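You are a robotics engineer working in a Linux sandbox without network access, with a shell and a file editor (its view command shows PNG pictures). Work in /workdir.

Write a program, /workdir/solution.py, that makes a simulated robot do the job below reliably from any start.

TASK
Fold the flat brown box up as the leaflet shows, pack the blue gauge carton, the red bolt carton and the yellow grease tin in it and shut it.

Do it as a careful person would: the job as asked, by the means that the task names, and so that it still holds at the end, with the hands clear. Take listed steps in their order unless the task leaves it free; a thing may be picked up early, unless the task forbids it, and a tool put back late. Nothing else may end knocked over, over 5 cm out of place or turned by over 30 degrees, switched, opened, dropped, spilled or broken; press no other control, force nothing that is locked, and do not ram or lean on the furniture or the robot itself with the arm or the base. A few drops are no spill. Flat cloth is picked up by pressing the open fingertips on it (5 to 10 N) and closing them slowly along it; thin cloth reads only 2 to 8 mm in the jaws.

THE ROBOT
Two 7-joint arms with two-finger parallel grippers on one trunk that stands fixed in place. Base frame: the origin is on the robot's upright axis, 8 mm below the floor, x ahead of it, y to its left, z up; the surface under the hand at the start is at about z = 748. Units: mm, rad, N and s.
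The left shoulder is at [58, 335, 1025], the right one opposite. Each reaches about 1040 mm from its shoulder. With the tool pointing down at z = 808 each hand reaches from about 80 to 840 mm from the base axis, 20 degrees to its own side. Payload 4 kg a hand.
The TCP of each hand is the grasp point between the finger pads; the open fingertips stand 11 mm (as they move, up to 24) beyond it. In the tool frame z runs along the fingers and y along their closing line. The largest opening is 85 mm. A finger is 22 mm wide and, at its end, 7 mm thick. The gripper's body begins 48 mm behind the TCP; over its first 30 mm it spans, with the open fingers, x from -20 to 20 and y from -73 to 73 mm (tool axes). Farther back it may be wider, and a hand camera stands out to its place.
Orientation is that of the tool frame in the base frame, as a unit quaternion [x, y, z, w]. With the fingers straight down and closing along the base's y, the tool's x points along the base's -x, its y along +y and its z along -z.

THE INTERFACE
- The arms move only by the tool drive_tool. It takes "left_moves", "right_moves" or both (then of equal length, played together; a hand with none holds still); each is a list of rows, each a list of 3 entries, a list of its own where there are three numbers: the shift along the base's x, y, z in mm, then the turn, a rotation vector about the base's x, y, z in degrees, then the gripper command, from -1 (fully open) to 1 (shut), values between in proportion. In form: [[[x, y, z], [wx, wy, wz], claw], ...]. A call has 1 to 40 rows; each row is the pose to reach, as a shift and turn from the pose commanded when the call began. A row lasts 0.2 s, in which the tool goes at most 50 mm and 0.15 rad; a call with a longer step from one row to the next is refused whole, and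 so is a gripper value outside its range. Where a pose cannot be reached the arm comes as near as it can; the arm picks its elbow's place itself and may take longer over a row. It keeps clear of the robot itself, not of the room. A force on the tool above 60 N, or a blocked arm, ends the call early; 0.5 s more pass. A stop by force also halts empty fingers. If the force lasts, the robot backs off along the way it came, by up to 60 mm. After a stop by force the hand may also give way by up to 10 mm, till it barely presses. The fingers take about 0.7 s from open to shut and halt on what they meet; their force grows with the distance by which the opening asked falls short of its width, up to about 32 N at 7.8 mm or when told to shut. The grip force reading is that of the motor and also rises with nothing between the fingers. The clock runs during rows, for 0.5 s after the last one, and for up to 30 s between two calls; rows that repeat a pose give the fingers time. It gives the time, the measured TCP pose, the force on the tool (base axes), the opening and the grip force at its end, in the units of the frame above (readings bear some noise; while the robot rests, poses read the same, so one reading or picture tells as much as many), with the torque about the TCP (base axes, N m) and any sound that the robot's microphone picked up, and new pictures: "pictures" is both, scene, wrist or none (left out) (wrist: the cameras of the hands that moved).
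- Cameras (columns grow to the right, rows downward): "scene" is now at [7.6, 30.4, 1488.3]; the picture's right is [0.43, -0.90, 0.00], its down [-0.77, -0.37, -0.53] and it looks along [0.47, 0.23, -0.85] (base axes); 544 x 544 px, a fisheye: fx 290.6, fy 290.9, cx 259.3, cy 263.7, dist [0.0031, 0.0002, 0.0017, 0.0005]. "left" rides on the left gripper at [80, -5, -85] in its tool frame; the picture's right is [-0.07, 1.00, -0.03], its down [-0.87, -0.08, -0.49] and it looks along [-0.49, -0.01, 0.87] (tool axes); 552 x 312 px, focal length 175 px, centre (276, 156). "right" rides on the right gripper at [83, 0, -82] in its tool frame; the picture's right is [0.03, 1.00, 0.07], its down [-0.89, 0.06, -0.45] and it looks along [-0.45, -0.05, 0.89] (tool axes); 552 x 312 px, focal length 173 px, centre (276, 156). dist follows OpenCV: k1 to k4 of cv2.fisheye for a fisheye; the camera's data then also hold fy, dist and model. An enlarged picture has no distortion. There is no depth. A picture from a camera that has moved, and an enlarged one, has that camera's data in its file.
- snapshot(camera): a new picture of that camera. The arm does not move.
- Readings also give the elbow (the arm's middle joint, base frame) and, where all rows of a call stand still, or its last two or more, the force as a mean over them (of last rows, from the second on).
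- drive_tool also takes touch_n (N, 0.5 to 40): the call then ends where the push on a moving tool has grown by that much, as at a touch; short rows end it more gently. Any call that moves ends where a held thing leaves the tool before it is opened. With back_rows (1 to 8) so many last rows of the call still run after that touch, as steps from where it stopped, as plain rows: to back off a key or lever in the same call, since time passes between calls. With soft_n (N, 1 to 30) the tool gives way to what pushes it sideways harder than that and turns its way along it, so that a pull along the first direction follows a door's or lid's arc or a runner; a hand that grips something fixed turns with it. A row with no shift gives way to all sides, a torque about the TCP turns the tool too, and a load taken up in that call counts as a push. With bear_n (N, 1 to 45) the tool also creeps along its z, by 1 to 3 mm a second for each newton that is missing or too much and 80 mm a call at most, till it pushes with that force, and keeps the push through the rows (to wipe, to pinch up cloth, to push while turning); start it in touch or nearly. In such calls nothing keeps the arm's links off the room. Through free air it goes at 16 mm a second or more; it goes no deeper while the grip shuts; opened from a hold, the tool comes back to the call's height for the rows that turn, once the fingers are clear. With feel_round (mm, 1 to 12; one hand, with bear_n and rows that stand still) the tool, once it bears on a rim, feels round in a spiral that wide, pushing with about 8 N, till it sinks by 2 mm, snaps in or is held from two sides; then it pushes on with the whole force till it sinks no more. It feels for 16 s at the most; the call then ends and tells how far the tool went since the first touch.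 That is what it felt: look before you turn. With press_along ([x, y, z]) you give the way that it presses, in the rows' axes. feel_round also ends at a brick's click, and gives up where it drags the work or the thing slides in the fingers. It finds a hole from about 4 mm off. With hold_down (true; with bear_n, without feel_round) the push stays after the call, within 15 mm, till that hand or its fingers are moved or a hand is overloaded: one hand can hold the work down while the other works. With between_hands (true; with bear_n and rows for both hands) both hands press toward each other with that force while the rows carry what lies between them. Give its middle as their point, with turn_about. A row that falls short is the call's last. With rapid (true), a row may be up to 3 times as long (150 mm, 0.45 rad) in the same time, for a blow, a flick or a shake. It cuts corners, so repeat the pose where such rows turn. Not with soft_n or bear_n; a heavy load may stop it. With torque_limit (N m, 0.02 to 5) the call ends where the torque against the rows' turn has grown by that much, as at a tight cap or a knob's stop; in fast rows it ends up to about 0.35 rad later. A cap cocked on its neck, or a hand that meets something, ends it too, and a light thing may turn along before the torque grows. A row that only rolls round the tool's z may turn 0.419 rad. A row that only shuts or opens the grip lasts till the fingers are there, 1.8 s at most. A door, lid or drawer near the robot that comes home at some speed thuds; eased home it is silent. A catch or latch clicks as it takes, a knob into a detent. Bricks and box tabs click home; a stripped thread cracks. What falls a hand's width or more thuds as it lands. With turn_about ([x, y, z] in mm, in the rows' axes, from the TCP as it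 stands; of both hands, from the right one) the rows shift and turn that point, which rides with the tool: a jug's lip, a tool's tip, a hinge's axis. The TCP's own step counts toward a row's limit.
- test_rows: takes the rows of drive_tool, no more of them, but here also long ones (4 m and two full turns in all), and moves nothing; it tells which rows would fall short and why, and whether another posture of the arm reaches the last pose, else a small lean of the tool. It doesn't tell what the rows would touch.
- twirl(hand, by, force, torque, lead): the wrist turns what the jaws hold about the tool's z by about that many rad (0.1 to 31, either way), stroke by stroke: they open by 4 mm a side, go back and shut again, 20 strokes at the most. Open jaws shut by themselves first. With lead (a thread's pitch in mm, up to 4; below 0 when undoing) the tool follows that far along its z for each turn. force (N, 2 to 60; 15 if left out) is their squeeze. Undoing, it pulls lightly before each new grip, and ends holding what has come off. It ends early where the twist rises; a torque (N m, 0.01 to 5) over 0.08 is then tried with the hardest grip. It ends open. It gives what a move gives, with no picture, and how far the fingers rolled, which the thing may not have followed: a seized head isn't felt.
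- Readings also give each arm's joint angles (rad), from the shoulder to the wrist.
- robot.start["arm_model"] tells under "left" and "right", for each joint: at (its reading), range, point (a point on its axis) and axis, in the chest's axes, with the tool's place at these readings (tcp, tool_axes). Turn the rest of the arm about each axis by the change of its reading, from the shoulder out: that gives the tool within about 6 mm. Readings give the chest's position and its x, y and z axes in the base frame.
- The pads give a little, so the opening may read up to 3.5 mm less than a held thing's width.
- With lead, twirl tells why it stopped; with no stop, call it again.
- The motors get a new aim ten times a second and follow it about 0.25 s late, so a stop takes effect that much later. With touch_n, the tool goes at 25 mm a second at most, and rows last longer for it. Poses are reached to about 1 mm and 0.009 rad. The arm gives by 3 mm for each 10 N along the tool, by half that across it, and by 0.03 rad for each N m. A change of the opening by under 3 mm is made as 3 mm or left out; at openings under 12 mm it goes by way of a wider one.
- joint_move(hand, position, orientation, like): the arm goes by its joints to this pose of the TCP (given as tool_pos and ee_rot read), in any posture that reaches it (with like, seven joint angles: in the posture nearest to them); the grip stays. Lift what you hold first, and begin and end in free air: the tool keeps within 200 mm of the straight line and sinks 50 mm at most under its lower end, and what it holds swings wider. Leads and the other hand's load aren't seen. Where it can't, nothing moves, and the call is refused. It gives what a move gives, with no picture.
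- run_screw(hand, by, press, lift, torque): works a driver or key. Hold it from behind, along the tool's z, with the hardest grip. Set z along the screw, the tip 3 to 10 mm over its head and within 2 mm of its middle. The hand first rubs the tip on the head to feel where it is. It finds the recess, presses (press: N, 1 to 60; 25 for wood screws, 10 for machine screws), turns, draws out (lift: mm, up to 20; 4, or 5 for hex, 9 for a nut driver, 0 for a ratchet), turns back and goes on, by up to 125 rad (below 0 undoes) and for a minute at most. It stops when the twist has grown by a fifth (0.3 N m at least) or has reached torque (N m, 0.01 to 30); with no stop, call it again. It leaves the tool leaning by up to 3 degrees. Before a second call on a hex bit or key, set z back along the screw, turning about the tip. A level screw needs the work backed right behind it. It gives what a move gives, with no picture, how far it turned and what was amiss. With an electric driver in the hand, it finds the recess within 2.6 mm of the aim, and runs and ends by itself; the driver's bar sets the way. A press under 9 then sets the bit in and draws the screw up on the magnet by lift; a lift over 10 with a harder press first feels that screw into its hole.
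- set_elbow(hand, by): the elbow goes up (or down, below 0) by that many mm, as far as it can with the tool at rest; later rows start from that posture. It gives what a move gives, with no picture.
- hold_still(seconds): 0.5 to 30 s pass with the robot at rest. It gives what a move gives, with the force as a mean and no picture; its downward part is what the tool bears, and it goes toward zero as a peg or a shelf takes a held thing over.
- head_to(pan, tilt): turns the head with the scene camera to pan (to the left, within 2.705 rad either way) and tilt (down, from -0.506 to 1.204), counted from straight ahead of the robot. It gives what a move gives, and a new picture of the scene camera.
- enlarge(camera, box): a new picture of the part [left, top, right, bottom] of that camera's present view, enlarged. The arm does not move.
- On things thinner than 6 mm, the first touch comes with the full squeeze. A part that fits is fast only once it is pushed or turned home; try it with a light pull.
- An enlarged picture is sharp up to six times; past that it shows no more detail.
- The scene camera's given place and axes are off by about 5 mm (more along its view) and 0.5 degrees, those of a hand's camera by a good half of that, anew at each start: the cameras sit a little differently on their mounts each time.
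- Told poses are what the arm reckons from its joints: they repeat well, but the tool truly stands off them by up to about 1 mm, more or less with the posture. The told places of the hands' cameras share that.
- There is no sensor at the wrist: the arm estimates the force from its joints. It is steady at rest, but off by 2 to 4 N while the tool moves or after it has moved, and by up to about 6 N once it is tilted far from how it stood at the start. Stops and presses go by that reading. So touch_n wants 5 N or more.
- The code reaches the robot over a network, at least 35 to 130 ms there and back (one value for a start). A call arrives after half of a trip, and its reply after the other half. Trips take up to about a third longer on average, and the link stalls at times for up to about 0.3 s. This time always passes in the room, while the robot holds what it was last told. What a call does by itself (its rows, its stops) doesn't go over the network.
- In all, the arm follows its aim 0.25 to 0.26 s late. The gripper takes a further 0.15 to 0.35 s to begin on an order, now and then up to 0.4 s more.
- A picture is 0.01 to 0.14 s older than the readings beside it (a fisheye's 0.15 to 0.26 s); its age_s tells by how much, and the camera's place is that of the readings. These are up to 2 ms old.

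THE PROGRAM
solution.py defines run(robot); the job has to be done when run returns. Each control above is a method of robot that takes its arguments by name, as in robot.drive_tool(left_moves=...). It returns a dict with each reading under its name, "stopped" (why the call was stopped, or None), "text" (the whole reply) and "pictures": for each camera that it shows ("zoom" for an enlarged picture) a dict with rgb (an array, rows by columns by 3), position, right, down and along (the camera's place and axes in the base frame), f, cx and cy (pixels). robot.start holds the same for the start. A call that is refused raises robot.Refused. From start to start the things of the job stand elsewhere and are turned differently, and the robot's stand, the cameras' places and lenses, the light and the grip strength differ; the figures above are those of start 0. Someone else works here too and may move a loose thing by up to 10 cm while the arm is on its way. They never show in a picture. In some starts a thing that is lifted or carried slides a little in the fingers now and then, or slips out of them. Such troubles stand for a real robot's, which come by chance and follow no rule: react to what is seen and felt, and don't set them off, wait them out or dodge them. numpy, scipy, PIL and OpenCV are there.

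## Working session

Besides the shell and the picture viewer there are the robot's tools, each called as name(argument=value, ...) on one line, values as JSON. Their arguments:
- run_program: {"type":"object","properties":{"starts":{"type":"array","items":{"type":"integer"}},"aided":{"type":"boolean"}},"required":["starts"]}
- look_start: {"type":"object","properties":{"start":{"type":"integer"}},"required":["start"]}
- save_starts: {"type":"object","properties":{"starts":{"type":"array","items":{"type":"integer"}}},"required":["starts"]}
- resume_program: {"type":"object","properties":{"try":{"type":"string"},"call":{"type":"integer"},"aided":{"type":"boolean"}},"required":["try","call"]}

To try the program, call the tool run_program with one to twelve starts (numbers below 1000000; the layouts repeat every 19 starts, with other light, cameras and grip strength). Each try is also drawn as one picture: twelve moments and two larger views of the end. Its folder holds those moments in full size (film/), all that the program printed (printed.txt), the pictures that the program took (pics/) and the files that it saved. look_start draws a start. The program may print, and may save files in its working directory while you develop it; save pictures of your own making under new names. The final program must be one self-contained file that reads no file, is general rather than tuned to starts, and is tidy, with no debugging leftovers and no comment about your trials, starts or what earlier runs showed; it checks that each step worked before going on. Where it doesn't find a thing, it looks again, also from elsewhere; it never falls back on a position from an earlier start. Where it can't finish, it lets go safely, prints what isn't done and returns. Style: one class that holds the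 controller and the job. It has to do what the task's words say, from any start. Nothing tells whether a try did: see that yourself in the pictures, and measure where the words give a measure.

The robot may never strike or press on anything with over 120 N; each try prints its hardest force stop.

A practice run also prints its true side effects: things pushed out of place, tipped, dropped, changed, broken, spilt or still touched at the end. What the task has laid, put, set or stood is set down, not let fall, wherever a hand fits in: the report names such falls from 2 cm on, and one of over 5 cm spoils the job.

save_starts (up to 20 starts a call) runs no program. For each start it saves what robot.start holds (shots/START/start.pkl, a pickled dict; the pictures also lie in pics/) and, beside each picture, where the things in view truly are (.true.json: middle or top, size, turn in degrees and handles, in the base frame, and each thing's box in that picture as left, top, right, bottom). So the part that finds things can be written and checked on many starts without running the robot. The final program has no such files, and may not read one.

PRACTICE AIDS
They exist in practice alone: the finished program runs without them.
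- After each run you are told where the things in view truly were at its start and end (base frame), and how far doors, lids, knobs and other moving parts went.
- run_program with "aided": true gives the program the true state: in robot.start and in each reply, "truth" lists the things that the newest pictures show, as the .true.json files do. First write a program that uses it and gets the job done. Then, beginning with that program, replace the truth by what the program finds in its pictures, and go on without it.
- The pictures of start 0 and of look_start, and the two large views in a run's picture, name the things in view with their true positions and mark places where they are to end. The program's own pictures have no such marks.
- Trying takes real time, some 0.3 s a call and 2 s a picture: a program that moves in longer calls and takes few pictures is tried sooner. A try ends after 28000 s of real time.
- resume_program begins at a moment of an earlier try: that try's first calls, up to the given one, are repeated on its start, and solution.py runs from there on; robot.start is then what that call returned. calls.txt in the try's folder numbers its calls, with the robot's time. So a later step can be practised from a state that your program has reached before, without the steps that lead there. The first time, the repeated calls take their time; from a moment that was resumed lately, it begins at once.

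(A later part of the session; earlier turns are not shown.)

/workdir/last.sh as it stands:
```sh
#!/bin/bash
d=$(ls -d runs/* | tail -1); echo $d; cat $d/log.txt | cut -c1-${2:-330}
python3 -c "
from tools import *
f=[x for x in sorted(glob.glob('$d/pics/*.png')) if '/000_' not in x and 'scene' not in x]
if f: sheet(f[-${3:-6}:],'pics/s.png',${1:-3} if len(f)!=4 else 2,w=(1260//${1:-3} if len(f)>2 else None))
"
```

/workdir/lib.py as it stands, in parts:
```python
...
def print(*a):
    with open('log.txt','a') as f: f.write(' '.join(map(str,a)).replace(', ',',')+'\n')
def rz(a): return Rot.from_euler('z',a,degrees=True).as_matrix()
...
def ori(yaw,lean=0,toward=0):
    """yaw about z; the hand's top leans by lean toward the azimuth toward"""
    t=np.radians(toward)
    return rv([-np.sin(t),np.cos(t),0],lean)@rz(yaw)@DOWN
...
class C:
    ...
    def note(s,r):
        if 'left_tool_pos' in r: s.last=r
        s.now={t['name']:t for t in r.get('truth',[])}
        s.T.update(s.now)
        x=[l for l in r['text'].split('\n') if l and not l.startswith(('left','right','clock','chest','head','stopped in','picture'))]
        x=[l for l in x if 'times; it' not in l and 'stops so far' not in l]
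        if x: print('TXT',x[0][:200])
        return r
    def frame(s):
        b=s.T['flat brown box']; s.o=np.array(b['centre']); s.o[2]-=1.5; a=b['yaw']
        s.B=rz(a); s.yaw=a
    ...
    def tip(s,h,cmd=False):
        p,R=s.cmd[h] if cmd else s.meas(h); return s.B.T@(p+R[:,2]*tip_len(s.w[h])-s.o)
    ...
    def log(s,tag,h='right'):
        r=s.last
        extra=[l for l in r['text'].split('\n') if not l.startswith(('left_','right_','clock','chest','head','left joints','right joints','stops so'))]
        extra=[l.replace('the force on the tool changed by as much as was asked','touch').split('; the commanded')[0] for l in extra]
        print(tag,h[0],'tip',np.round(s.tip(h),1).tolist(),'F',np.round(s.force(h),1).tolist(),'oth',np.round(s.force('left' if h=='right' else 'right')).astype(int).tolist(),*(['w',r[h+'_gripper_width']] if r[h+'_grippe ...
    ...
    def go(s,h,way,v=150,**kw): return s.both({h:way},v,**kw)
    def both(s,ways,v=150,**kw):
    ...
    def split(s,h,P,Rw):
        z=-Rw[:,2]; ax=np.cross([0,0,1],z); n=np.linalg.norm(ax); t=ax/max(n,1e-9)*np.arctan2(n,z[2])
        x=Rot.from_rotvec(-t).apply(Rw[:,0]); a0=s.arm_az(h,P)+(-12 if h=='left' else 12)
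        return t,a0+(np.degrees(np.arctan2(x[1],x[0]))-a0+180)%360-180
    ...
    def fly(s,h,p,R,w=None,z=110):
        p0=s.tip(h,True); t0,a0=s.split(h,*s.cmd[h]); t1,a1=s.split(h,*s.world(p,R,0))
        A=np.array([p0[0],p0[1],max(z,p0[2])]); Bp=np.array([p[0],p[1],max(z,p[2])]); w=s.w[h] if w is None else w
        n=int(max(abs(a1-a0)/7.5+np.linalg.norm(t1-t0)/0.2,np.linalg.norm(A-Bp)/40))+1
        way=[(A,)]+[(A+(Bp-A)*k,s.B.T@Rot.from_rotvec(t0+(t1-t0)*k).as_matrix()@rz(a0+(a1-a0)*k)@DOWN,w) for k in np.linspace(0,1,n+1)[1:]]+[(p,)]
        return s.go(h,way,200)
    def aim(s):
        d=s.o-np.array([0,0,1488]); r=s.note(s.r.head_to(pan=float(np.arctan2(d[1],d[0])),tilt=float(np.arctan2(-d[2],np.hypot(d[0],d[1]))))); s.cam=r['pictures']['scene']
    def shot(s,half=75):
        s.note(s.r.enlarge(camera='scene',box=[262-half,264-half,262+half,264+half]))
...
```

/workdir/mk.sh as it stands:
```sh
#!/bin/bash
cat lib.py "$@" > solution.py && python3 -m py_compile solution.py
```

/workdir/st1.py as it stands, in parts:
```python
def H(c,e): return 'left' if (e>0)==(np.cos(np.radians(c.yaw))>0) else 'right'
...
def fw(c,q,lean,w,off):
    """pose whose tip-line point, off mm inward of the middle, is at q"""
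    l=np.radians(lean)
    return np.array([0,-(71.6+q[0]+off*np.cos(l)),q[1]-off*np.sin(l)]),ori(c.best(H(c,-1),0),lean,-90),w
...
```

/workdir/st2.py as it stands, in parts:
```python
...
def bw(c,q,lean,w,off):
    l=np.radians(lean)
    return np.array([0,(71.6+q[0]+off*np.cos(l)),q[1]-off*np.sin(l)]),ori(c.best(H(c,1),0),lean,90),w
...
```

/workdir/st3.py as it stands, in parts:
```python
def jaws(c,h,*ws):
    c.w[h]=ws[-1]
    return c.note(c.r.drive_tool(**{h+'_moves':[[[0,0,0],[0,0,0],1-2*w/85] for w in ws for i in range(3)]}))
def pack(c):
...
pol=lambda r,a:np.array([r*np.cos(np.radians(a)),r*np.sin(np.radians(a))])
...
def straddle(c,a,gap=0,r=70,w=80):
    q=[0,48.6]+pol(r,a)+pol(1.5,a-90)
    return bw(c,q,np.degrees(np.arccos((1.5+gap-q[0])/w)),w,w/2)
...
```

resume_program(try="028_start5", call=141, aided=true)

```text
start 5: the program ran to its end; ended at 518 s after 64 calls; force stops 0; side effects: kit box back is still touched; kit box lid is still touched; kit box flap is still touched; picture: runs/030_start5/film.png
truly, at the start (base frame, mm): flat brown box middle [443.0, 21.0, 737.0], turned -5.0 degrees; blue gauge carton middle [602.0, 150.0, 745.0], turned 166.0 degrees; flat brown box inside top [443.0, 22.0, 738.0], turned -5.0 degrees; red bolt carton middle [627.0, 244.0, 746.0], turned -40.0 degrees; yellow grease tin middle [667.0, -22.0, 746.0], turned 161.0 degrees; flat brown box lid flap middle [466.0, 290.0, 737.0], turned to 0.0 degrees (shut 90.0, open 0.0); flat brown box right lid wing middle [553.0, 200.0, 737.0], turned to 0.0 degrees (shut 90.0, open 0.0); flat brown box lid middle [459.0, 205.0, 737.0], turned to -0.0 degrees (shut 90.0, open 0.0); flat brown box wall top middle [433.0, -101.0,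 737.0], turned to -0.0 degrees (shut 90.0, open 0.0); flat brown box front wall middle [435.0, -74.0, 737.0], turned to -0.0 degrees (shut 90.0, open 0.0); flat brown box inner wall middle [431.0, -128.0, 737.0], turned to 0.0 degrees (shut 90.0, open 0.0); flat brown box right front ear middle [540.0, -85.0, 737.0], turned to -0.0 degrees (shut 90.0, open 0.0); flat brown box right back ear middle [556.0, 106.0, 737.0], turned to 0.0 degrees (shut 90.0, open 0.0); flat brown box left lid wing middle [364.0, 216.0, 737.0], turned to 0.0 degrees (shut 90.0, open 0.0); flat brown box back wall middle [451.0, 116.0, 737.0], turned to -0.0 degrees (shut 90.0, open 0.0); flat brown box left front ear middle [330.0, -68.0, 737.0], turned to -0.0 degrees (shut 90.0, open 0.0)
truly, at the end (base frame, mm): flat brown box middle [446.0, 22.0, 737.0], turned -6.0 degrees; blue gauge carton middle [414.0, 45.0, 748.0], turned 84.0 degrees; flat brown box inside top [446.0, 24.0, 738.0], turned -6.0 degrees; red bolt carton middle [482.0, 47.0, 749.0], turned -6.0 degrees; yellow grease tin middle [476.0, -1.0, 749.0], turned -96.0 degrees; flat brown box wall top middle [439.0, -46.0, 785.0], turned to 80.7 degrees (shut 90.0, open 0.0); flat brown box lid flap middle [440.0, -29.0, 814.0], turned to 101.1 degrees (shut 90.0, open 0.0); flat brown box lid middle [447.0, 36.0, 808.0], turned to 73.6 degrees (shut 90.0, open 0.0); flat brown box back wall middle [453.0, 96.0, 760.0], turned to 84.9 degrees (shut 90.0, open 0.0); flat brown box front wall middle [438.0, -49.0, 761.0], turned to 89.5 degrees (shut 90.0, open 0.0); flat brown box inner wall middle [439.0, -42.0, 762.0], turned to 98.3 degrees (shut 90.0, open 0.0); flat brown box right back ear middle [507.0, 85.0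, 761.0], turned to 89.1 degrees (shut 90.0, open 0.0); flat brown box left back ear middle [397.0, 96.0, 761.0], turned to 89.1 degrees (shut 90.0, open 0.0); flat brown box left front ear middle [386.0, -41.0, 761.0], turned to 89.6 degrees (shut 90.0, open 0.0); flat brown box right lid wing middle [522.0, 19.0, 793.0], turned to 92.0 degrees (shut 90.0, open 0.0); flat brown box left lid wing middle [371.0, 34.0, 793.0], turned to 96.2 degrees (shut 90.0, open 0.0)
truly, parts that move: flat brown box lid flap turns from 90 (shut) to 0 (open) degrees: 0 at the start, 0 to 101.1 on the way, 101.1 at the end; flat brown box right lid wing turns from 90 (shut) to 0 (open) degrees: 0 at the start, 0 to 92.1 on the way, 92 at the end; flat brown box lid turns from 90 (shut) to 0 (open) degrees: -0 at the start, -0 to 73.8 on the way, 73.6 at the end; flat brown box wall top turns from 90 (shut) to 0 (open) degrees: -0 at the start, -0 to 80.7 on the way, 80.7 at the end; flat brown box front wall turns from 90 (shut) to 0 (open) degrees: -0 at the start, -0 to 90.5 on the way, 89.5 at the end; flat brown box inner wall turns from 90 (shut) to 0 (open) degrees: 0 at the start, 0 to 98.4 on the way, 98.3 at the end; flat brown box right front ear turns from 90 (shut) to 0 (open) degrees: -0 at the start, -0 to -0 on the way, -0 at the end; flat brown box right back ear turns from 90 (shut) to 0 (open) degrees: 0 at the start, 0 to 90 on the way, 89.1 at the end
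```

```bash
cd /workdir && ./last.sh 3 200 | grep -v -E '^(touch|edge|push)'; tail -22 runs/030*/calls.txt | tr '\n' ';' | sed 's/drive_tool/d/g'
```

```text
runs/030_start5
42.0 42.3 0.3
41.65 42.3 0.0
41.3 42.0 3.3
40.95 42.0 5.0
40.6 42.0 6.2
40.25 48.1 1.6
39.9 40.0 0.1
39.55 40.0 0.1
39.2 39.1 1.2
38.85 39.1 0.0
38.5 39.1 3.2
38.15 39.1 1.7
lift 39.1 1.7
over 39.1 1.4
36.0 36.0 0.5
35.65 36.0 0.1
35.3 35.7 3.4
34.95 35.7 5.3
34.6 35.7 6.1
34.25 35.7 7.1
lift 35.7 6.6
over 35.7 6.7
47.0 47.6 0.0
46.65 47.3 4.2
46.3 47.3 1.4
45.95 47.3 4.2
45.6 47.3 5.3
45.25 47.3 16.6
lift 47.3 15.7
over 47.3 15.7
rim r tip [-0.8,-73.7,41.7] F [1.3,0.1,2.8] oth [0,-2,0] w 22.3 Ls=89 Rs=89 LFe=90 LBe=83 RBe=83 F=90 T=81 I=98 B=34 Lid=6 Fl=44 box=[445,22,737],-6,0 stopped in row 7 (right hand): touch
a l tip [-0.8,78.0,128.4] F [2.3,-0.7,0.3] oth [0,-1,12] LFe=91 B=77 Lid=18 Lw=96 Rw=92 box=[446,22,737],-6,0 
b l tip [-0.1,45.9,63.9] F [0.9,0.9,0.7] oth [0,-1,13] w 80.9 LBe=90 RBe=90 B=90 Lid=54 
off r tip [-0.4,-119.9,87.4] F [-0.5,0.7,-0.9] oth [1,0,1] w 22.0 box=[445,21,737],-6,0 
c l tip [0.3,40.3,53.3] F [3.7,-2.4,1.9] oth [-1,1,-1] w 80.9 Lid=66 
flap r tip [0.2,-71.4,55.8] F [1.3,-3.8,1.0] oth [3,1,-1] w 22.0 LFe=90 LBe=89 RBe=89 B=85 Lid=74 Fl=90 box=[446,22,737],-6,0 
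flap108 r tip [0.2,-69.4,55.7] F [1.4,-4.0,1.1] oth [3,1,-1] w 22.0 Fl=94 
flap112 r tip [0.1,-67.1,54.7] F [1.5,-4.4,1.3] oth [3,1,-1] w 22.0 Fl=98 
flap116 r tip [0.2,-65.5,54.8] F [1.2,-4.3,1.4] oth [3,2,-1] w 22.0 Fl=101 
184 475.4 s d;185 480.9 s d;186 483.1 s d;187 484.4 s d;188 486.9 s d;189 490.4 s d;190 490.5 s enlarge;191 493.4 s d;192 495.3 s d;193 496.4 s d;194 499.9 s d;195 503.9 s d;196 507.8 s d;197 507.9 s enlarge;198 510.2 s d;199 511.6 s d;200 511.6 s enlarge;201 515.4 s d;202 515.4 s enlarge;203 516.1 s d;204 516.9 s d;205 517.6 s d;
```

```bash
cd /workdir && cat > e13.py <<'E'
def run(robot):
    c=C(robot); c.shot(100); c.frame(); h='left'
    def see():
        r=c.note(c.r.enlarge(camera='left',box=[216,130,336,250]))
        print({k:v for k,v in c.now.get('blue gauge carton',{}).items() if k not in('name','box')})
    see()
    for w in (40.25,39.9):
        r=jaws(c,h,46,w); print([l for l in r['text'].split('\n') if not l.startswith(('right','chest','head','left_joint','left_elb'))]); see()
E
./mk.sh st1.py st2.py st3.py e13.py; sed -n 143,153p runs/030*/calls.txt
```

```text
143 380.5 s drive_tool
144 381.9 s drive_tool
145 384.1 s drive_tool
146 386.2 s drive_tool
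147 388.3 s drive_tool
148 390.5 s drive_tool
149 392.8 s drive_tool
150 396.0 s drive_tool
151 398.3 s drive_tool
152 400.9 s drive_tool
153 403.2 s drive_tool
```

resume_program(try="030_start5", call=149, aided=true)

```text
start 5: the program ran to its end; ended at 399 s after 6 calls; force stops 0; side effects: the hand isn't clear of kit meter; picture: runs/031_start5/film.png
truly, at the start (base frame, mm): flat brown box middle [443.0, 21.0, 737.0], turned -5.0 degrees; blue gauge carton middle [602.0, 150.0, 745.0], turned 166.0 degrees; flat brown box inside top [443.0, 22.0, 738.0], turned -5.0 degrees; red bolt carton middle [627.0, 244.0, 746.0], turned -40.0 degrees; yellow grease tin middle [667.0, -22.0, 746.0], turned 161.0 degrees; flat brown box lid flap middle [466.0, 290.0, 737.0], turned to 0.0 degrees (shut 90.0, open 0.0); flat brown box right lid wing middle [553.0, 200.0, 737.0], turned to 0.0 degrees (shut 90.0, open 0.0); flat brown box lid middle [459.0, 205.0, 737.0], turned to -0.0 degrees (shut 90.0, open 0.0); flat brown box wall top middle [433.0, -101.0, 737.0], turned to -0.0 degrees (shut 90.0, open 0.0); flat brown box front wall middle [435.0, -74.0, 737.0], turned to -0.0 degrees (shut 90.0, open 0.0); flat brown box inner wall middle [431.0, -128.0, 737.0], turned to 0.0 degrees (shut 90.0, open 0.0); flat brown box right front ear middle [540.0, -85.0, 737.0], turned to -0.0 degrees (shut 90.0, open 0.0); flat brown box right back ear middle [556.0, 106.0, 737.0], turned to 0.0 degrees (shut 90.0, open 0.0); flat brown box left lid wing middle [364.0, 216.0, 737.0], turned to 0.0 degrees (shut 90.0, open 0.0); flat brown box back wall middle [451.0, 116.0, 737.0], turned to -0.0 degrees (shut 90.0, open 0.0); flat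 brown box left front ear middle [330.0, -68.0, 737.0], turned to -0.0 degrees (shut 90.0, open 0.0)
truly, at the end (base frame, mm): flat brown box middle [446.0, 22.0, 737.0], turned -6.0 degrees; blue gauge carton middle [604.0, 148.0, 745.0], turned 165.0 degrees; flat brown box inside top [446.0, 23.0, 738.0], turned -6.0 degrees; red bolt carton middle [627.0, 244.0, 746.0], turned -40.0 degrees; yellow grease tin middle [667.0, -22.0, 746.0], turned 161.0 degrees; flat brown box right lid wing middle [537.0, 165.0, 822.0], turned to 92.1 degrees (shut 90.0, open 0.0); flat brown box right back ear middle [508.0, 87.0, 761.0], turned to 83.3 degrees (shut 90.0, open 0.0); flat brown box wall top middle [439.0, -47.0, 785.0], turned to 80.6 degrees (shut 90.0, open 0.0); flat brown box front wall middle [438.0, -50.0, 761.0], turned to 89.5 degrees (shut 90.0, open 0.0); flat brown box inner wall middle [439.0, -43.0, 762.0], turned to 98.4 degrees (shut 90.0, open 0.0); flat brown box left front ear middle [386.0, -41.0, 761.0], turned to 89.9 degrees (shut 90.0, open 0.0); flat brown box lid middle [462.0, 182.0, 806.0], turned to 6.3 degrees (shut 90.0, open 0.0); flat brown box back wall middle [455.0, 112.0, 750.0], turned to 34.0 degrees (shut 90.0, open 0.0); flat brown box right side middle [527.0, 13.0, 761.0], turned to 88.7 degrees (shut 90.0, open 0.0); flat brown box lid flap middle [467.0, 235.0, 868.0], turned to 44.1 degrees (shut 90.0, open 0.0); leaflet middle [810.0, 134.0, 868.0], turned -83.0 degrees
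truly, parts that move: flat brown box lid flap turns from 90 (shut) to 0 (open) degrees: 0 at the start, 0 to 44.1 on the way, 44.1 at the end; flat brown box right lid wing turns from 90 (shut) to 0 (open) degrees: 0 at the start, 0 to 92.1 on the way, 92.1 at the end; flat brown box lid turns from 90 (shut) to 0 (open) degrees: -0 at the start, -0 to 6.3 on the way, 6.3 at the end; flat brown box wall top turns from 90 (shut) to 0 (open) degrees: -0 at the start, -0 to 80.6 on the way, 80.6 at the end; flat brown box front wall turns from 90 (shut) to 0 (open) degrees: -0 at the start, -0 to 89.5 on the way, 89.5 at the end; flat brown box inner wall turns from 90 (shut) to 0 (open) degrees: 0 at the start, 0 to 98.4 on the way, 98.4 at the end; flat brown box right front ear turns from 90 (shut) to 0 (open) degrees: -0 at the start, -0 to -0 on the way, -0 at the end; flat brown box right back ear turns from 90 (shut) to 0 (open) degrees: 0 at the start, 0 to 83.3 on the way, 83.3 at the end
```

```bash
cd /workdir && ./last.sh 3 700 3
```

```text
runs/031_start5
{'centre': [604.0,148.0,745.0],'size': [66.0,42.0,19.0],'yaw': 165.0,'tilt': 0,'foot_top_z': [735.0,754.0]}
['clock: 396.0','left_tool_pos: [603.9,148.7,764.9]','left_ee_rot: [0.991,-0.131,0.001,-0.002]','left_ft_force: [-1.0,-1.7,0.9]','left_mean force: [-0.77,-1.61,0.34]','left_moment: [0.24,-0.31,0.18]','left_gripper_width: 49.9','left_gripper_force: 0.0',"left joints allow a turn about the tool's z of: [0.698,-5.934]",'stopped in row 6 (left hand): the held thing left the tool; the commanded pose is now the measured one']
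{'centre': [604.0,148.0,745.0],'size': [66.0,42.0,19.0],'yaw': 165.0,'tilt': 0,'foot_top_z': [735.0,754.0]}
['clock: 398.8','left_tool_pos: [603.9,148.6,764.9]','left_ee_rot: [0.991,-0.13,0.001,-0.002]','left_ft_force: [-0.9,-1.6,0.7]','left_mean force: [-0.86,-1.59,0.7]','left_moment: [0.23,-0.29,0.18]','left_gripper_width: 40.0','left_gripper_force: 0.0',"left joints allow a turn about the tool's z of: [0.698,-5.934]"]
{'centre': [604.0,148.0,745.0],'size': [66.0,42.0,19.0],'yaw': 165.0,'tilt': 0,'foot_top_z': [735.0,754.0]}
```

View /workdir/pics/s.png

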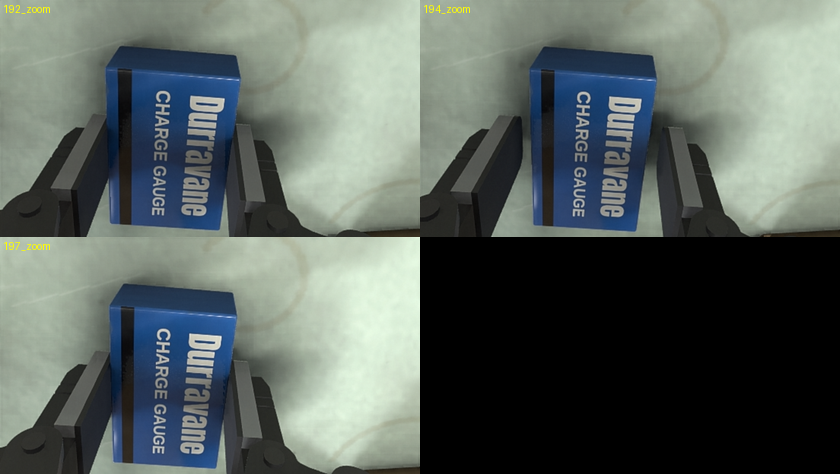

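```bash
cd /workdir && cat > e14.py <<'E'
def run(robot):
    c=C(robot); c.shot(100); c.frame(); h=H(c,1); g=H(c,-1); W=22; c.w[h]=80; c.w[g]=22
    def flap(a,f,r):
        q=[143.2+4,48.6]+pol(132.8,a)+pol(r,a+f)+pol(1.5,a+f-90); return fw(c,[-q[0],q[1]],45,W,W/2+7)
    for a,f,r in((159,98,28),(161,99,28),(163,100,28),(165,99,25),(168,97,18)):
        c.both({h:[straddle(c,a)],g:[flap(a,f,r)]},v=25); c.log(f'l{a}',h)
    c.shot(60)
    c.go(g,[fw(c,[60,90],45,W,W/2+7)],v=80); c.log('off',g)
    c.go(h,[straddle(c,164,3)],v=15); c.log('test',h)
    c.go(h,[straddle(c,175,1),straddle(c,183,2)]+[(None,)]*25,v=15); c.log('home',h); c.shot(60)
    c.go(h,[straddle(c,175,6),straddle(c,160,10),bw(c,[30,130],30,80,0),bw(c,[160,150],30,80,0)],v=40); c.log('rel',h)
    for i in range(3): c.r.hold_still(seconds=30); c.shot(60); c.log('end',h)
E
./mk.sh st1.py st2.py st3.py e14.py
```

```text
(no output)
```

resume_program(try="030_start5", call=202, aided=true)

```text
start 5: the program ran to its end; ended at 629 s after 18 calls; force stops 0; side effects: none; picture: runs/032_start5/film.png
truly, at the start (base frame, mm): flat brown box middle [443.0, 21.0, 737.0], turned -5.0 degrees; blue gauge carton middle [602.0, 150.0, 745.0], turned 166.0 degrees; flat brown box inside top [443.0, 22.0, 738.0], turned -5.0 degrees; red bolt carton middle [627.0, 244.0, 746.0], turned -40.0 degrees; yellow grease tin middle [667.0, -22.0, 746.0], turned 161.0 degrees; flat brown box lid flap middle [466.0, 290.0, 737.0], turned to 0.0 degrees (shut 90.0, open 0.0); flat brown box right lid wing middle [553.0, 200.0, 737.0], turned to 0.0 degrees (shut 90.0, open 0.0); flat brown box lid middle [459.0, 205.0, 737.0], turned to -0.0 degrees (shut 90.0, open 0.0); flat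 brown box wall top middle [433.0, -101.0, 737.0], turned to -0.0 degrees (shut 90.0, open 0.0); flat brown box front wall middle [435.0, -74.0, 737.0], turned to -0.0 degrees (shut 90.0, open 0.0); flat brown box inner wall middle [431.0, -128.0, 737.0], turned to 0.0 degrees (shut 90.0, open 0.0); flat brown box right front ear middle [540.0, -85.0, 737.0], turned to -0.0 degrees (shut 90.0, open 0.0); flat brown box right back ear middle [556.0, 106.0, 737.0], turned to 0.0 degrees (shut 90.0, open 0.0); flat brown box left lid wing middle [364.0, 216.0, 737.0], turned to 0.0 degrees (shut 90.0, open 0.0); flat brown box back wall middle [451.0, 116.0, 737.0], turned to -0.0 degrees (shut 90.0, open 0.0); flat brown box left front ear middle [330.0, -68.0, 737.0], turned to -0.0 degrees (shut 90.0, open 0.0)
truly, at the end (base frame, mm): flat brown box middle [445.0, 21.0, 737.0], turned -6.0 degrees; blue gauge carton middle [414.0, 44.0, 748.0], turned 84.0 degrees; flat brown box inside top [445.0, 22.0, 738.0], turned -6.0 degrees; red bolt carton middle [482.0, 45.0, 749.0], turned -6.0 degrees; yellow grease tin middle [475.0, -3.0, 749.0], turned -96.0 degrees; flat brown box wall top middle [438.0, -48.0, 785.0], turned to 80.7 degrees (shut 90.0, open 0.0); flat brown box front wall middle [438.0, -51.0, 761.0], turned to 89.5 degrees (shut 90.0, open 0.0); flat brown box inner wall middle [438.0, -44.0, 762.0], turned to 98.3 degrees (shut 90.0, open 0.0); flat brown box left front ear middle [385.0, -42.0, 761.0], turned to 89.6 degrees (shut 90.0, open 0.0); flat brown box lid middle [453.0, 104.0, 838.0], turned to 53.3 degrees (shut 90.0, open 0.0); flat brown box lid flap middle [450.0, 72.0, 914.0], turned to 37.5 degrees (shut 90.0, open 0.0); flat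 brown box left side middle [363.0, 29.0, 761.0], turned to 88.9 degrees (shut 90.0, open 0.0); flat brown box right side middle [526.0, 12.0, 761.0], turned to 88.9 degrees (shut 90.0, open 0.0); flat brown box right lid wing middle [528.0, 78.0, 836.0], turned to 91.8 degrees (shut 90.0, open 0.0); flat brown box left lid wing middle [377.0, 94.0, 836.0], turned to 95.7 degrees (shut 90.0, open 0.0); flat brown box back wall middle [454.0, 106.0, 755.0], turned to 51.5 degrees (shut 90.0, open 0.0)
truly, parts that move: flat brown box lid flap turns from 90 (shut) to 0 (open) degrees: 0 at the start, 0 to 98.7 on the way, 37.5 at the end; flat brown box right lid wing turns from 90 (shut) to 0 (open) degrees: 0 at the start, 0 to 92.1 on the way, 91.8 at the end; flat brown box lid turns from 90 (shut) to 0 (open) degrees: -0 at the start, -0 to 89.1 on the way, 53.3 at the end; flat brown box wall top turns from 90 (shut) to 0 (open) degrees: -0 at the start, -0 to 80.7 on the way, 80.7 at the end; flat brown box front wall turns from 90 (shut) to 0 (open) degrees: -0 at the start, -0 to 90.5 on the way, 89.5 at the end; flat brown box inner wall turns from 90 (shut) to 0 (open) degrees: 0 at the start, 0 to 98.4 on the way, 98.3 at the end; flat brown box right front ear turns from 90 (shut) to 0 (open) degrees: -0 at the start, -0 to -0 on the way, -0 at the end; flat brown box right back ear turns from 90 (shut) to 0 (open) degrees: 0 at the start, 0 to 90 on the way, 89.7 at the end
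```

```bash
cd /workdir && ./last.sh 3 200 6
```

```text
runs/032_start5
l159 l tip [0.0,40.1,52.9] F [1.8,2.9,-0.1] oth [1,-4,1] w 81.2 LFe=90 LBe=89 RBe=89 F=90 T=81 I=98 B=85 Lid=74 Lw=96 Rw=92 Fl=94 box=[445,22,737],-6,0 
l161 l tip [0.4,39.3,51.9] F [0.7,3.2,0.4] oth [1,-3,1] w 81.2 Lid=75 Fl=96 box=[445,21,737],-6,0 
l163 l tip [0.1,38.8,51.3] F [1.4,2.8,0.7] oth [0,-3,2] w 81.2 B=86 Lid=76 Fl=99 
l165 l tip [0.4,38.4,50.3] F [-0.1,2.1,1.8] oth [0,-3,2] w 81.2 Lid=77 
l168 l tip [0.6,37.7,48.8] F [1.5,2.7,5.2] oth [1,-3,1] w 81.2 Lid=78 Fl=97 
off r tip [-0.6,-143.5,77.5] F [0.8,0.4,0.8] oth [1,2,5] w 22.0 Ls=89 Rs=89 F=89 Fl=92 box=[445,20,737],-6,0 
test l tip [-0.6,39.8,51.6] F [3.7,-1.1,0.7] oth [1,1,0] w 80.9 F=90 Lid=77 Fl=54 
home l tip [-0.6,36.3,34.3] F [-0.5,-0.3,9.7] oth [1,1,0] w 81.5 LBe=90 RBe=90 B=88 Lid=89 Fl=20 
rel l tip [-0.8,229.9,149.2] F [0.9,-2.5,0.2] oth [1,0,0] w 80.9 B=52 Lid=53 Fl=38 box=[445,21,737],-6,0 
end l tip [-0.8,229.9,149.2] F [0.9,-2.5,0.2] oth [1,0,0] w 80.9  
end l tip [-0.8,229.9,149.2] F [0.9,-2.5,0.2] oth [1,0,0] w 80.9  
end l tip [-0.8,229.9,149.2] F [0.9,-2.5,0.2] oth [1,0,0] w 80.9  
```

View /workdir/pics/s.png

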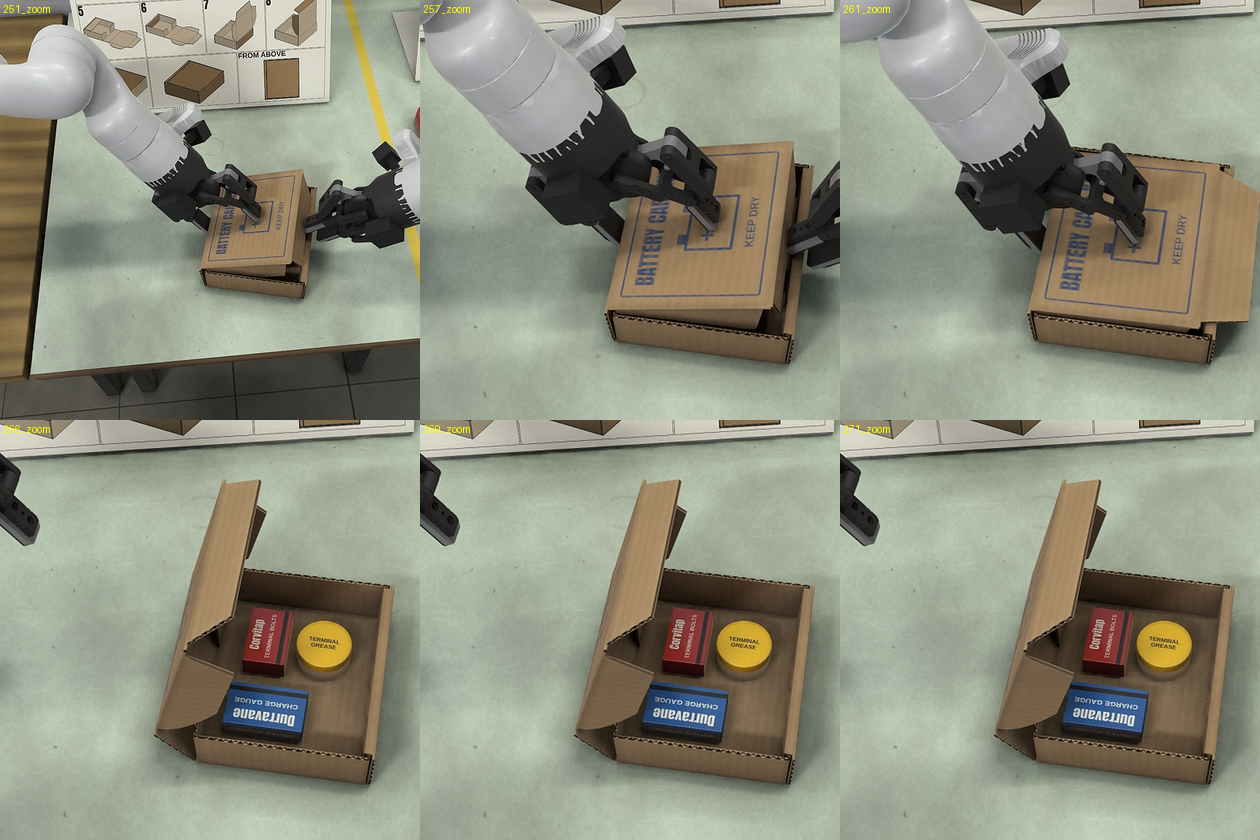

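```bash
cd /workdir && cat > e14.py <<'E'
def run(robot):
    c=C(robot); c.shot(100); c.frame(); h=H(c,1); g=H(c,-1); W=22; c.w[h]=80; c.w[g]=22
    def flap(a,f,r):
        q=[143.2+4,48.6]+pol(132.8,a)+pol(r,a+f)+pol(1.5,a+f-90); return fw(c,[-q[0],q[1]],45,W,W/2+7)
    for b,a,f,r in((159,159,98,28),(165,163,100,28),(169,165,99,25),(171,166,98,22),(173,168,95,18)):
        c.both({h:[straddle(c,b)],g:[flap(a,f,r)]},v=25); c.log(f'l{b}',h)
    c.shot(60)
    c.go(g,[fw(c,[60,90],45,W,W/2+7)],v=80); c.log('off',g)
    c.go(h,[straddle(c,178,2)],v=15); c.log('178',h)
    c.go(h,[straddle(c,185,3)]+[(None,)]*25,v=15); c.log('home',h); c.shot(60)
    c.go(h,[straddle(c,175,6)],v=15); c.log('rel',h)
    c.go(h,[straddle(c,160,10),bw(c,[30,130],30,80,0),bw(c,[160,150],30,80,0)],v=40); c.log('rel',h)
    for i in range(3): c.r.hold_still(seconds=30); c.shot(60); c.log('end',h)
E
./mk.sh st1.py st2.py st3.py e14.py
```

```text
(no output)
```

resume_program(try="030_start5", call=202, aided=true)

```text
start 5: the program ran to its end; ended at 631 s after 19 calls; force stops 0; side effects: none; picture: runs/033_start5/film.png
truly, at the start (base frame, mm): flat brown box middle [443.0, 21.0, 737.0], turned -5.0 degrees; blue gauge carton middle [602.0, 150.0, 745.0], turned 166.0 degrees; flat brown box inside top [443.0, 22.0, 738.0], turned -5.0 degrees; red bolt carton middle [627.0, 244.0, 746.0], turned -40.0 degrees; yellow grease tin middle [667.0, -22.0, 746.0], turned 161.0 degrees; flat brown box lid flap middle [466.0, 290.0, 737.0], turned to 0.0 degrees (shut 90.0, open 0.0); flat brown box right lid wing middle [553.0, 200.0, 737.0], turned to 0.0 degrees (shut 90.0, open 0.0); flat brown box lid middle [459.0, 205.0, 737.0], turned to -0.0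 degrees (shut 90.0, open 0.0); flat brown box wall top middle [433.0, -101.0, 737.0], turned to -0.0 degrees (shut 90.0, open 0.0); flat brown box front wall middle [435.0, -74.0, 737.0], turned to -0.0 degrees (shut 90.0, open 0.0); flat brown box inner wall middle [431.0, -128.0, 737.0], turned to 0.0 degrees (shut 90.0, open 0.0); flat brown box right front ear middle [540.0, -85.0, 737.0], turned to -0.0 degrees (shut 90.0, open 0.0); flat brown box right back ear middle [556.0, 106.0, 737.0], turned to 0.0 degrees (shut 90.0, open 0.0); flat brown box left lid wing middle [364.0, 216.0, 737.0], turned to 0.0 degrees (shut 90.0, open 0.0); flat brown box back wall middle [451.0, 116.0, 737.0], turned to -0.0 degrees (shut 90.0, open 0.0); flat brown box left front ear middle [330.0, -68.0, 737.0], turned to -0.0 degrees (shut 90.0, open 0.0)
truly, at the end (base frame, mm): flat brown box middle [446.0, 22.0, 737.0], turned -6.0 degrees; flat brown box inside top [446.0, 24.0, 738.0], turned -6.0 degrees; flat brown box wall top middle [438.0, -46.0, 785.0], turned to 80.7 degrees (shut 90.0, open 0.0); flat brown box front wall middle [438.0, -49.0, 761.0], turned to 89.5 degrees (shut 90.0, open 0.0); flat brown box inner wall middle [438.0, -42.0, 762.0], turned to 98.3 degrees (shut 90.0, open 0.0); flat brown box lid flap middle [439.0, -38.0, 758.0], turned to 84.3 degrees (shut 90.0, open 0.0); flat brown box right front ear middle [490.0, -52.0, 761.0], turned to 89.6 degrees (shut 90.0, open 0.0); flat brown box left front ear middle [386.0, -40.0, 761.0], turned to 89.6 degrees (shut 90.0, open 0.0); flat brown box lid middle [447.0, 29.0, 781.0], turned to 95.3 degrees (shut 90.0, open 0.0); flat brown box right side middle [527.0, 13.0, 761.0], turned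 to 89.7 degrees (shut 90.0, open 0.0); flat brown box left side middle [365.0, 31.0, 761.0], turned to 89.7 degrees (shut 90.0, open 0.0); flat brown box right lid wing middle [522.0, 18.0, 763.0], turned to 91.5 degrees (shut 90.0, open 0.0); flat brown box left lid wing middle [371.0, 35.0, 763.0], turned to 95.3 degrees (shut 90.0, open 0.0); flat brown box back wall middle [454.0, 94.0, 761.0], turned to 87.5 degrees (shut 90.0, open 0.0); flat brown box left back ear middle [399.0, 96.0, 760.0], turned to 89.6 degrees (shut 90.0, open 0.0); flat brown box right back ear middle [508.0, 84.0, 760.0], turned to 89.6 degrees (shut 90.0, open 0.0)
truly, parts that move: flat brown box lid flap turns from 90 (shut) to 0 (open) degrees: 0 at the start, 0 to 96.8 on the way, 84.3 at the end; flat brown box right lid wing turns from 90 (shut) to 0 (open) degrees: 0 at the start, 0 to 92 on the way, 91.5 at the end; flat brown box lid turns from 90 (shut) to 0 (open) degrees: -0 at the start, -0 to 95.3 on the way, 95.3 at the end; flat brown box wall top turns from 90 (shut) to 0 (open) degrees: -0 at the start, -0 to 80.7 on the way, 80.7 at the end; flat brown box front wall turns from 90 (shut) to 0 (open) degrees: -0 at the start, -0 to 89.5 on the way, 89.5 at the end; flat brown box inner wall turns from 90 (shut) to 0 (open) degrees: 0 at the start, 0 to 98.3 on the way, 98.3 at the end; flat brown box right front ear turns from 90 (shut) to 0 (open) degrees: -0 at the start, -0 to 89.6 on the way, 89.6 at the end; flat brown box right back ear turns from 90 (shut) to 0 (open) degrees: 0 at the start, 0 to 89.7 on the way, 89.6 at the end
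```

```bash
cd /workdir && ./last.sh 4 200 4
```

```text
runs/033_start5
l159 l tip [0.0,40.1,52.9] F [1.8,2.9,-0.3] oth [1,-4,0] w 81.2 LFe=90 RFe=90 LBe=89 RBe=89 F=90 T=81 I=98 B=85 Lid=74 Rw=92 Fl=94 box=[445,22,737],-6,0 
l165 l tip [0.4,39.0,50.0] F [1.2,3.7,2.0] oth [1,-2,0] w 81.2 B=86 Lid=77 Fl=97 box=[445,21,737],-6,0 
l169 l tip [0.4,38.1,47.3] F [1.9,2.0,2.7] oth [0,-2,0] w 81.2 Lid=79 Fl=92 
l171 l tip [0.6,37.0,45.2] F [0.1,3.0,4.1] oth [0,-2,0] w 81.2 F=89 Lid=81 
l173 l tip [-0.0,37.0,40.2] F [1.1,-0.5,2.0] oth [1,-2,0] w 80.3 B=87 Lid=85 Lw=96 box=[446,21,737],-6,0 
off r tip [-0.7,-143.9,76.8] F [-0.1,0.7,-0.3] oth [1,0,2] w 22.0 Ls=89 Rs=89 
178 l tip [-0.3,37.1,37.2] F [1.5,0.2,1.7] oth [0,1,0] w 80.3 Lid=89 Fl=90 
home l tip [-0.2,37.4,29.6] F [0.6,-1.2,2.5] oth [0,1,0] w 80.3 Ls=90 Rs=90 LBe=90 RBe=90 B=88 Lid=95 Lw=95 Fl=84 
rel l tip [-0.3,39.7,44.6] F [0.1,-0.9,0.0] oth [0,0,0] w 80.3 box=[446,22,737],-6,0 
rel l tip [0.1,231.3,149.6] F [1.6,-1.7,-0.8] oth [0,1,0] w 80.3 F=90 
end l tip [0.1,231.3,149.6] F [1.6,-1.7,-0.8] oth [0,1,0] w 80.3  
end l tip [0.1,231.3,149.6] F [1.6,-1.7,-0.8] oth [0,1,0] w 80.3  
end l tip [0.1,231.3,149.6] F [1.6,-1.7,-0.8] oth [0,1,0] w 80.3  
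```

View /workdir/pics/s.png

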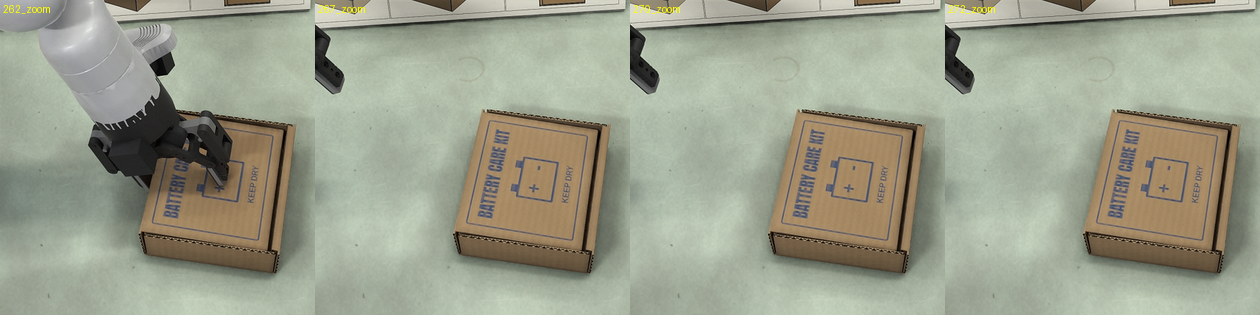

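```bash
cd /workdir; cat lay.py kin.py tools.py; python3 -c "
from lay import *
" 2>&1 | tail -3
```

```text
from tools import *
def truth(s):
    T={}
    for c in ('scene','left','right'):
        for t in json.load(open(f'shots/{s}/pics/000_{c}.true.json'))['things']: T[t['name']]=t
    return T
half=[(0,-170),(76,-170),(82,-120),(84,-127),(116,-127),(126,-108),(128,-68),(128,68),(126,103),(116,122),(84,122),(77,125),(89,130),(99,140),(115,167),(115,229),(77,244),(72,252),(60,289),(0,289)]
OUT=np.array(half+[(-x,y) for x,y in half[::-1]],float)
if __name__=='__main__':
  W=Image.new('RGB',(1750,1040))
  for s in range(19):
    T=truth(s); b=T['flat brown box']; c=load(f'shots/{s}/pics/000_scene.png'); k=3.2
    v,u=np.mgrid[0:260,0:350]; P=np.stack([1000-v*k,620-u*k,np.full(u.shape,b['centre'][2])],-1)
    m=proj(c,P).astype(np.float32); im=cv2.remap(c['rgb'],m[...,0],m[...,1],cv2.INTER_LINEAR)
    a=np.radians(b['yaw']); Q=OUT@np.array([[np.cos(a),np.sin(a)],[-np.sin(a),np.cos(a)]])+b['centre'][:2]
    cv2.polylines(im,[np.int32(np.stack([(620-Q[:,1])/k,(1000-Q[:,0])/k],-1))],True,(0,255,255),1)
    for n,col in(('blue gauge carton',(0,0,255)),('red bolt carton',(255,0,0)),('yellow grease tin',(255,255,0))):
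        if n in T: p=T[n]['centre']; cv2.circle(im,(int((620-p[1])/k),int((1000-p[0])/k)),9,col,1)
    cv2.putText(im,str(s),(3,15),0,.5,(255,255,0),1); W.paste(Image.fromarray(im),(s%5*350,s//5*260))
  W.save('pics/all.png')
import pickle,numpy as np
from scipy.spatial.transform import Rotation as Rot
from lib import ori,rz
S=pickle.load(open('shots/5/start.pkl','rb'))
def fk(h,q):
    m=S['arm_model'][h]; R=np.eye(3); t=np.array(S['chest position']); P=[];A=[]
    for i in range(7):
        a=np.array(m['axis'][i]);p=np.array(m['point'][i]); P.append(R@p+t);A.append(R@a)
        Q=Rot.from_rotvec(a*(q[i]-m['at'][i])).as_matrix(); t=t+R@(p-Q@p); R=R@Q
    return R@m['tcp']+t,R@np.array(m['tool_axes']).T,np.array(P),np.array(A)
if __name__=='__main__':
    np.set_printoptions(precision=2,suppress=True)
    for h in('left','right'):
        for q in([0,0,0,0,0,0,0],[0,.5,0,1.4,0,1.24,0],[0,.5,0,1.4,0,1.24,1],[.5,.5,0,1.4,0,1.24,0],[0,.5,.5,1.4,0,1.24,0]):
            p,R,P,A=fk(h,q); print(h,q,p,'x',R[:,0],'z',R[:,2],'elbow',P[3])
import json,numpy as np,cv2,glob,sys
from PIL import Image, ImageDraw
def load(p):
    c=json.load(open(p[:-4]+'.json')); c['rgb']=np.array(Image.open(p).convert('RGB'))
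    for k in('position','right','down','along'): c[k]=np.array(c[k])
    return c
def proj(c,P):
    d=P-c['position']; x=d@c['right'];y=d@c['down'];z=d@c['along']
    if c.get('model')=='fisheye':
        r=np.hypot(x,y); th=np.arctan2(r,z); k=c['dist']
        t=th*(1+k[0]*th**2+k[1]*th**4+k[2]*th**6+k[3]*th**8)/np.maximum(r,1e-9)
        return np.stack([c['cx']+c['f']*x*t,c['cy']+c['fy']*y*t],-1)
    return np.stack([c['cx']+c['f']*x/z,c['cy']+c['f']*y/z],-1)
def sheet(files,out,cols=3,w=None,label=True):
    ims=[Image.open(f).convert('RGB') for f in files]
    if w: ims=[m.resize((w,int(m.height*w/m.width)),Image.LANCZOS) for m in ims]
    cw=max(m.width for m in ims)
    rows=[ims[i:i+cols] for i in range(0,len(ims),cols)]
    hs=[max(m.height for m in r) for r in rows]
    W=Image.new('RGB',(cw*min(cols,len(ims)),sum(hs))); d=ImageDraw.Draw(W)
    for i,m in enumerate(ims):
        p=(i%cols*cw,sum(hs[:i//cols])); W.paste(m,p)
        if label: d.text((p[0]+3,p[1]+3),files[i].split('/')[-1][:-4],fill=(255,255,0))
    W.save(out)
```

View /workdir/pics/all.png

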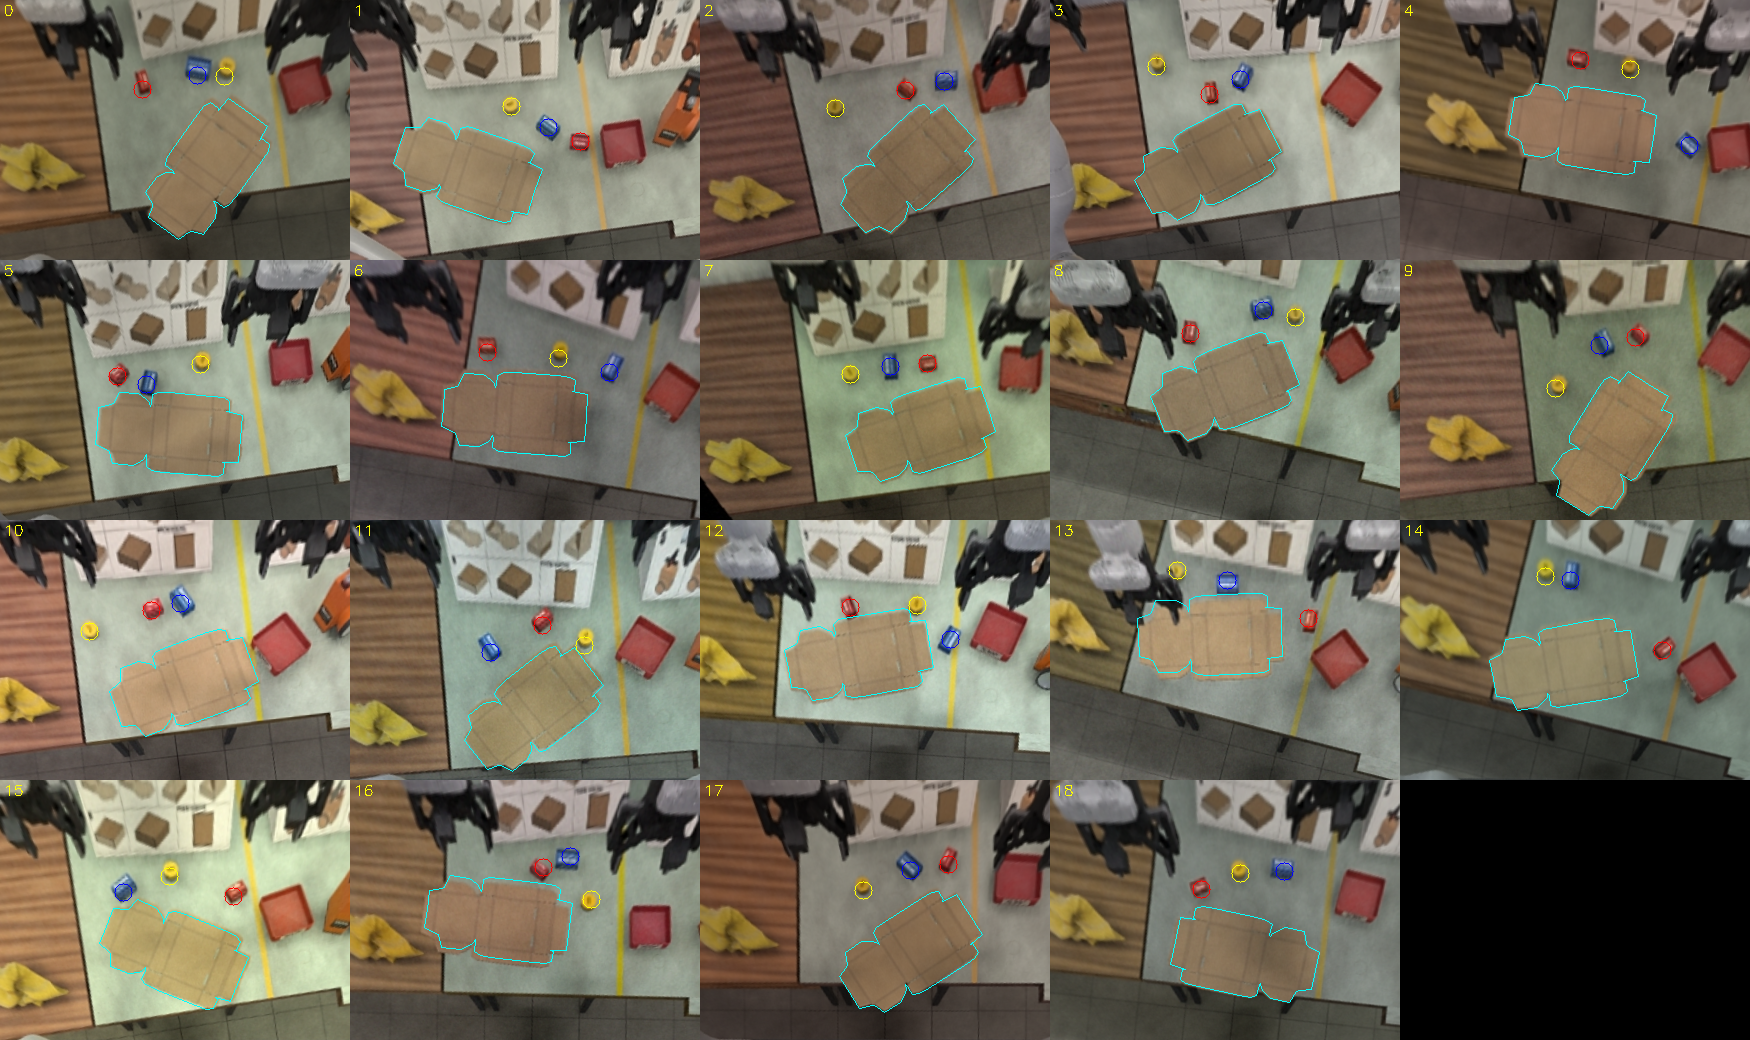

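```bash
cd /workdir
cat > e15.py <<'E'
def run(robot):
    c=C(robot); c.frame(); c.aim(); h='right'
    def st(tag,h):
        t=c.last['text'].split('\n'); print(tag,[l for l in t if l.startswith((h+'_joint',h+' joints'))])
    B,o,yaw=c.B,c.o,c.yaw
    c.B=np.eye(3); c.o=np.array([0,0,o[2]]); c.yaw=0
    for az in (90,0,-90,0):
        c.fly('left',[450,330,250],ori(az),z=250); st(az,'left')
    P=o+B@[0,60,0]-c.o
    c.fly(h,P+[0,0,15],ori(40),z=200); c.go(h,[(P+[0,0,-5],)],v=10,touch_n=6); c.log('t',h)
    z=c.tip(h)[2]; c.go(h,[(P+[0,0,z-6],)],v=10); c.log('p',h); c.shot(110); c.log('p',h)
    for k in (.5,1):
        c.go(h,[(P+[10*j,60*j,z-6],ori(40-55*j)) for j in np.linspace(k-.5,k,11)[1:]],v=30); c.shot(110); c.log('drag',h)
    c.go(h,[(c.tip(h,True)+[0,0,150],)]); c.shot(110); c.log('up',h); st('r',h)
    print('expect',P+[10,60,0]-rz(yaw-55)@[0,60,0],yaw-55)
E
./mk.sh st1.py e15.py
```

```text
(no output)
```

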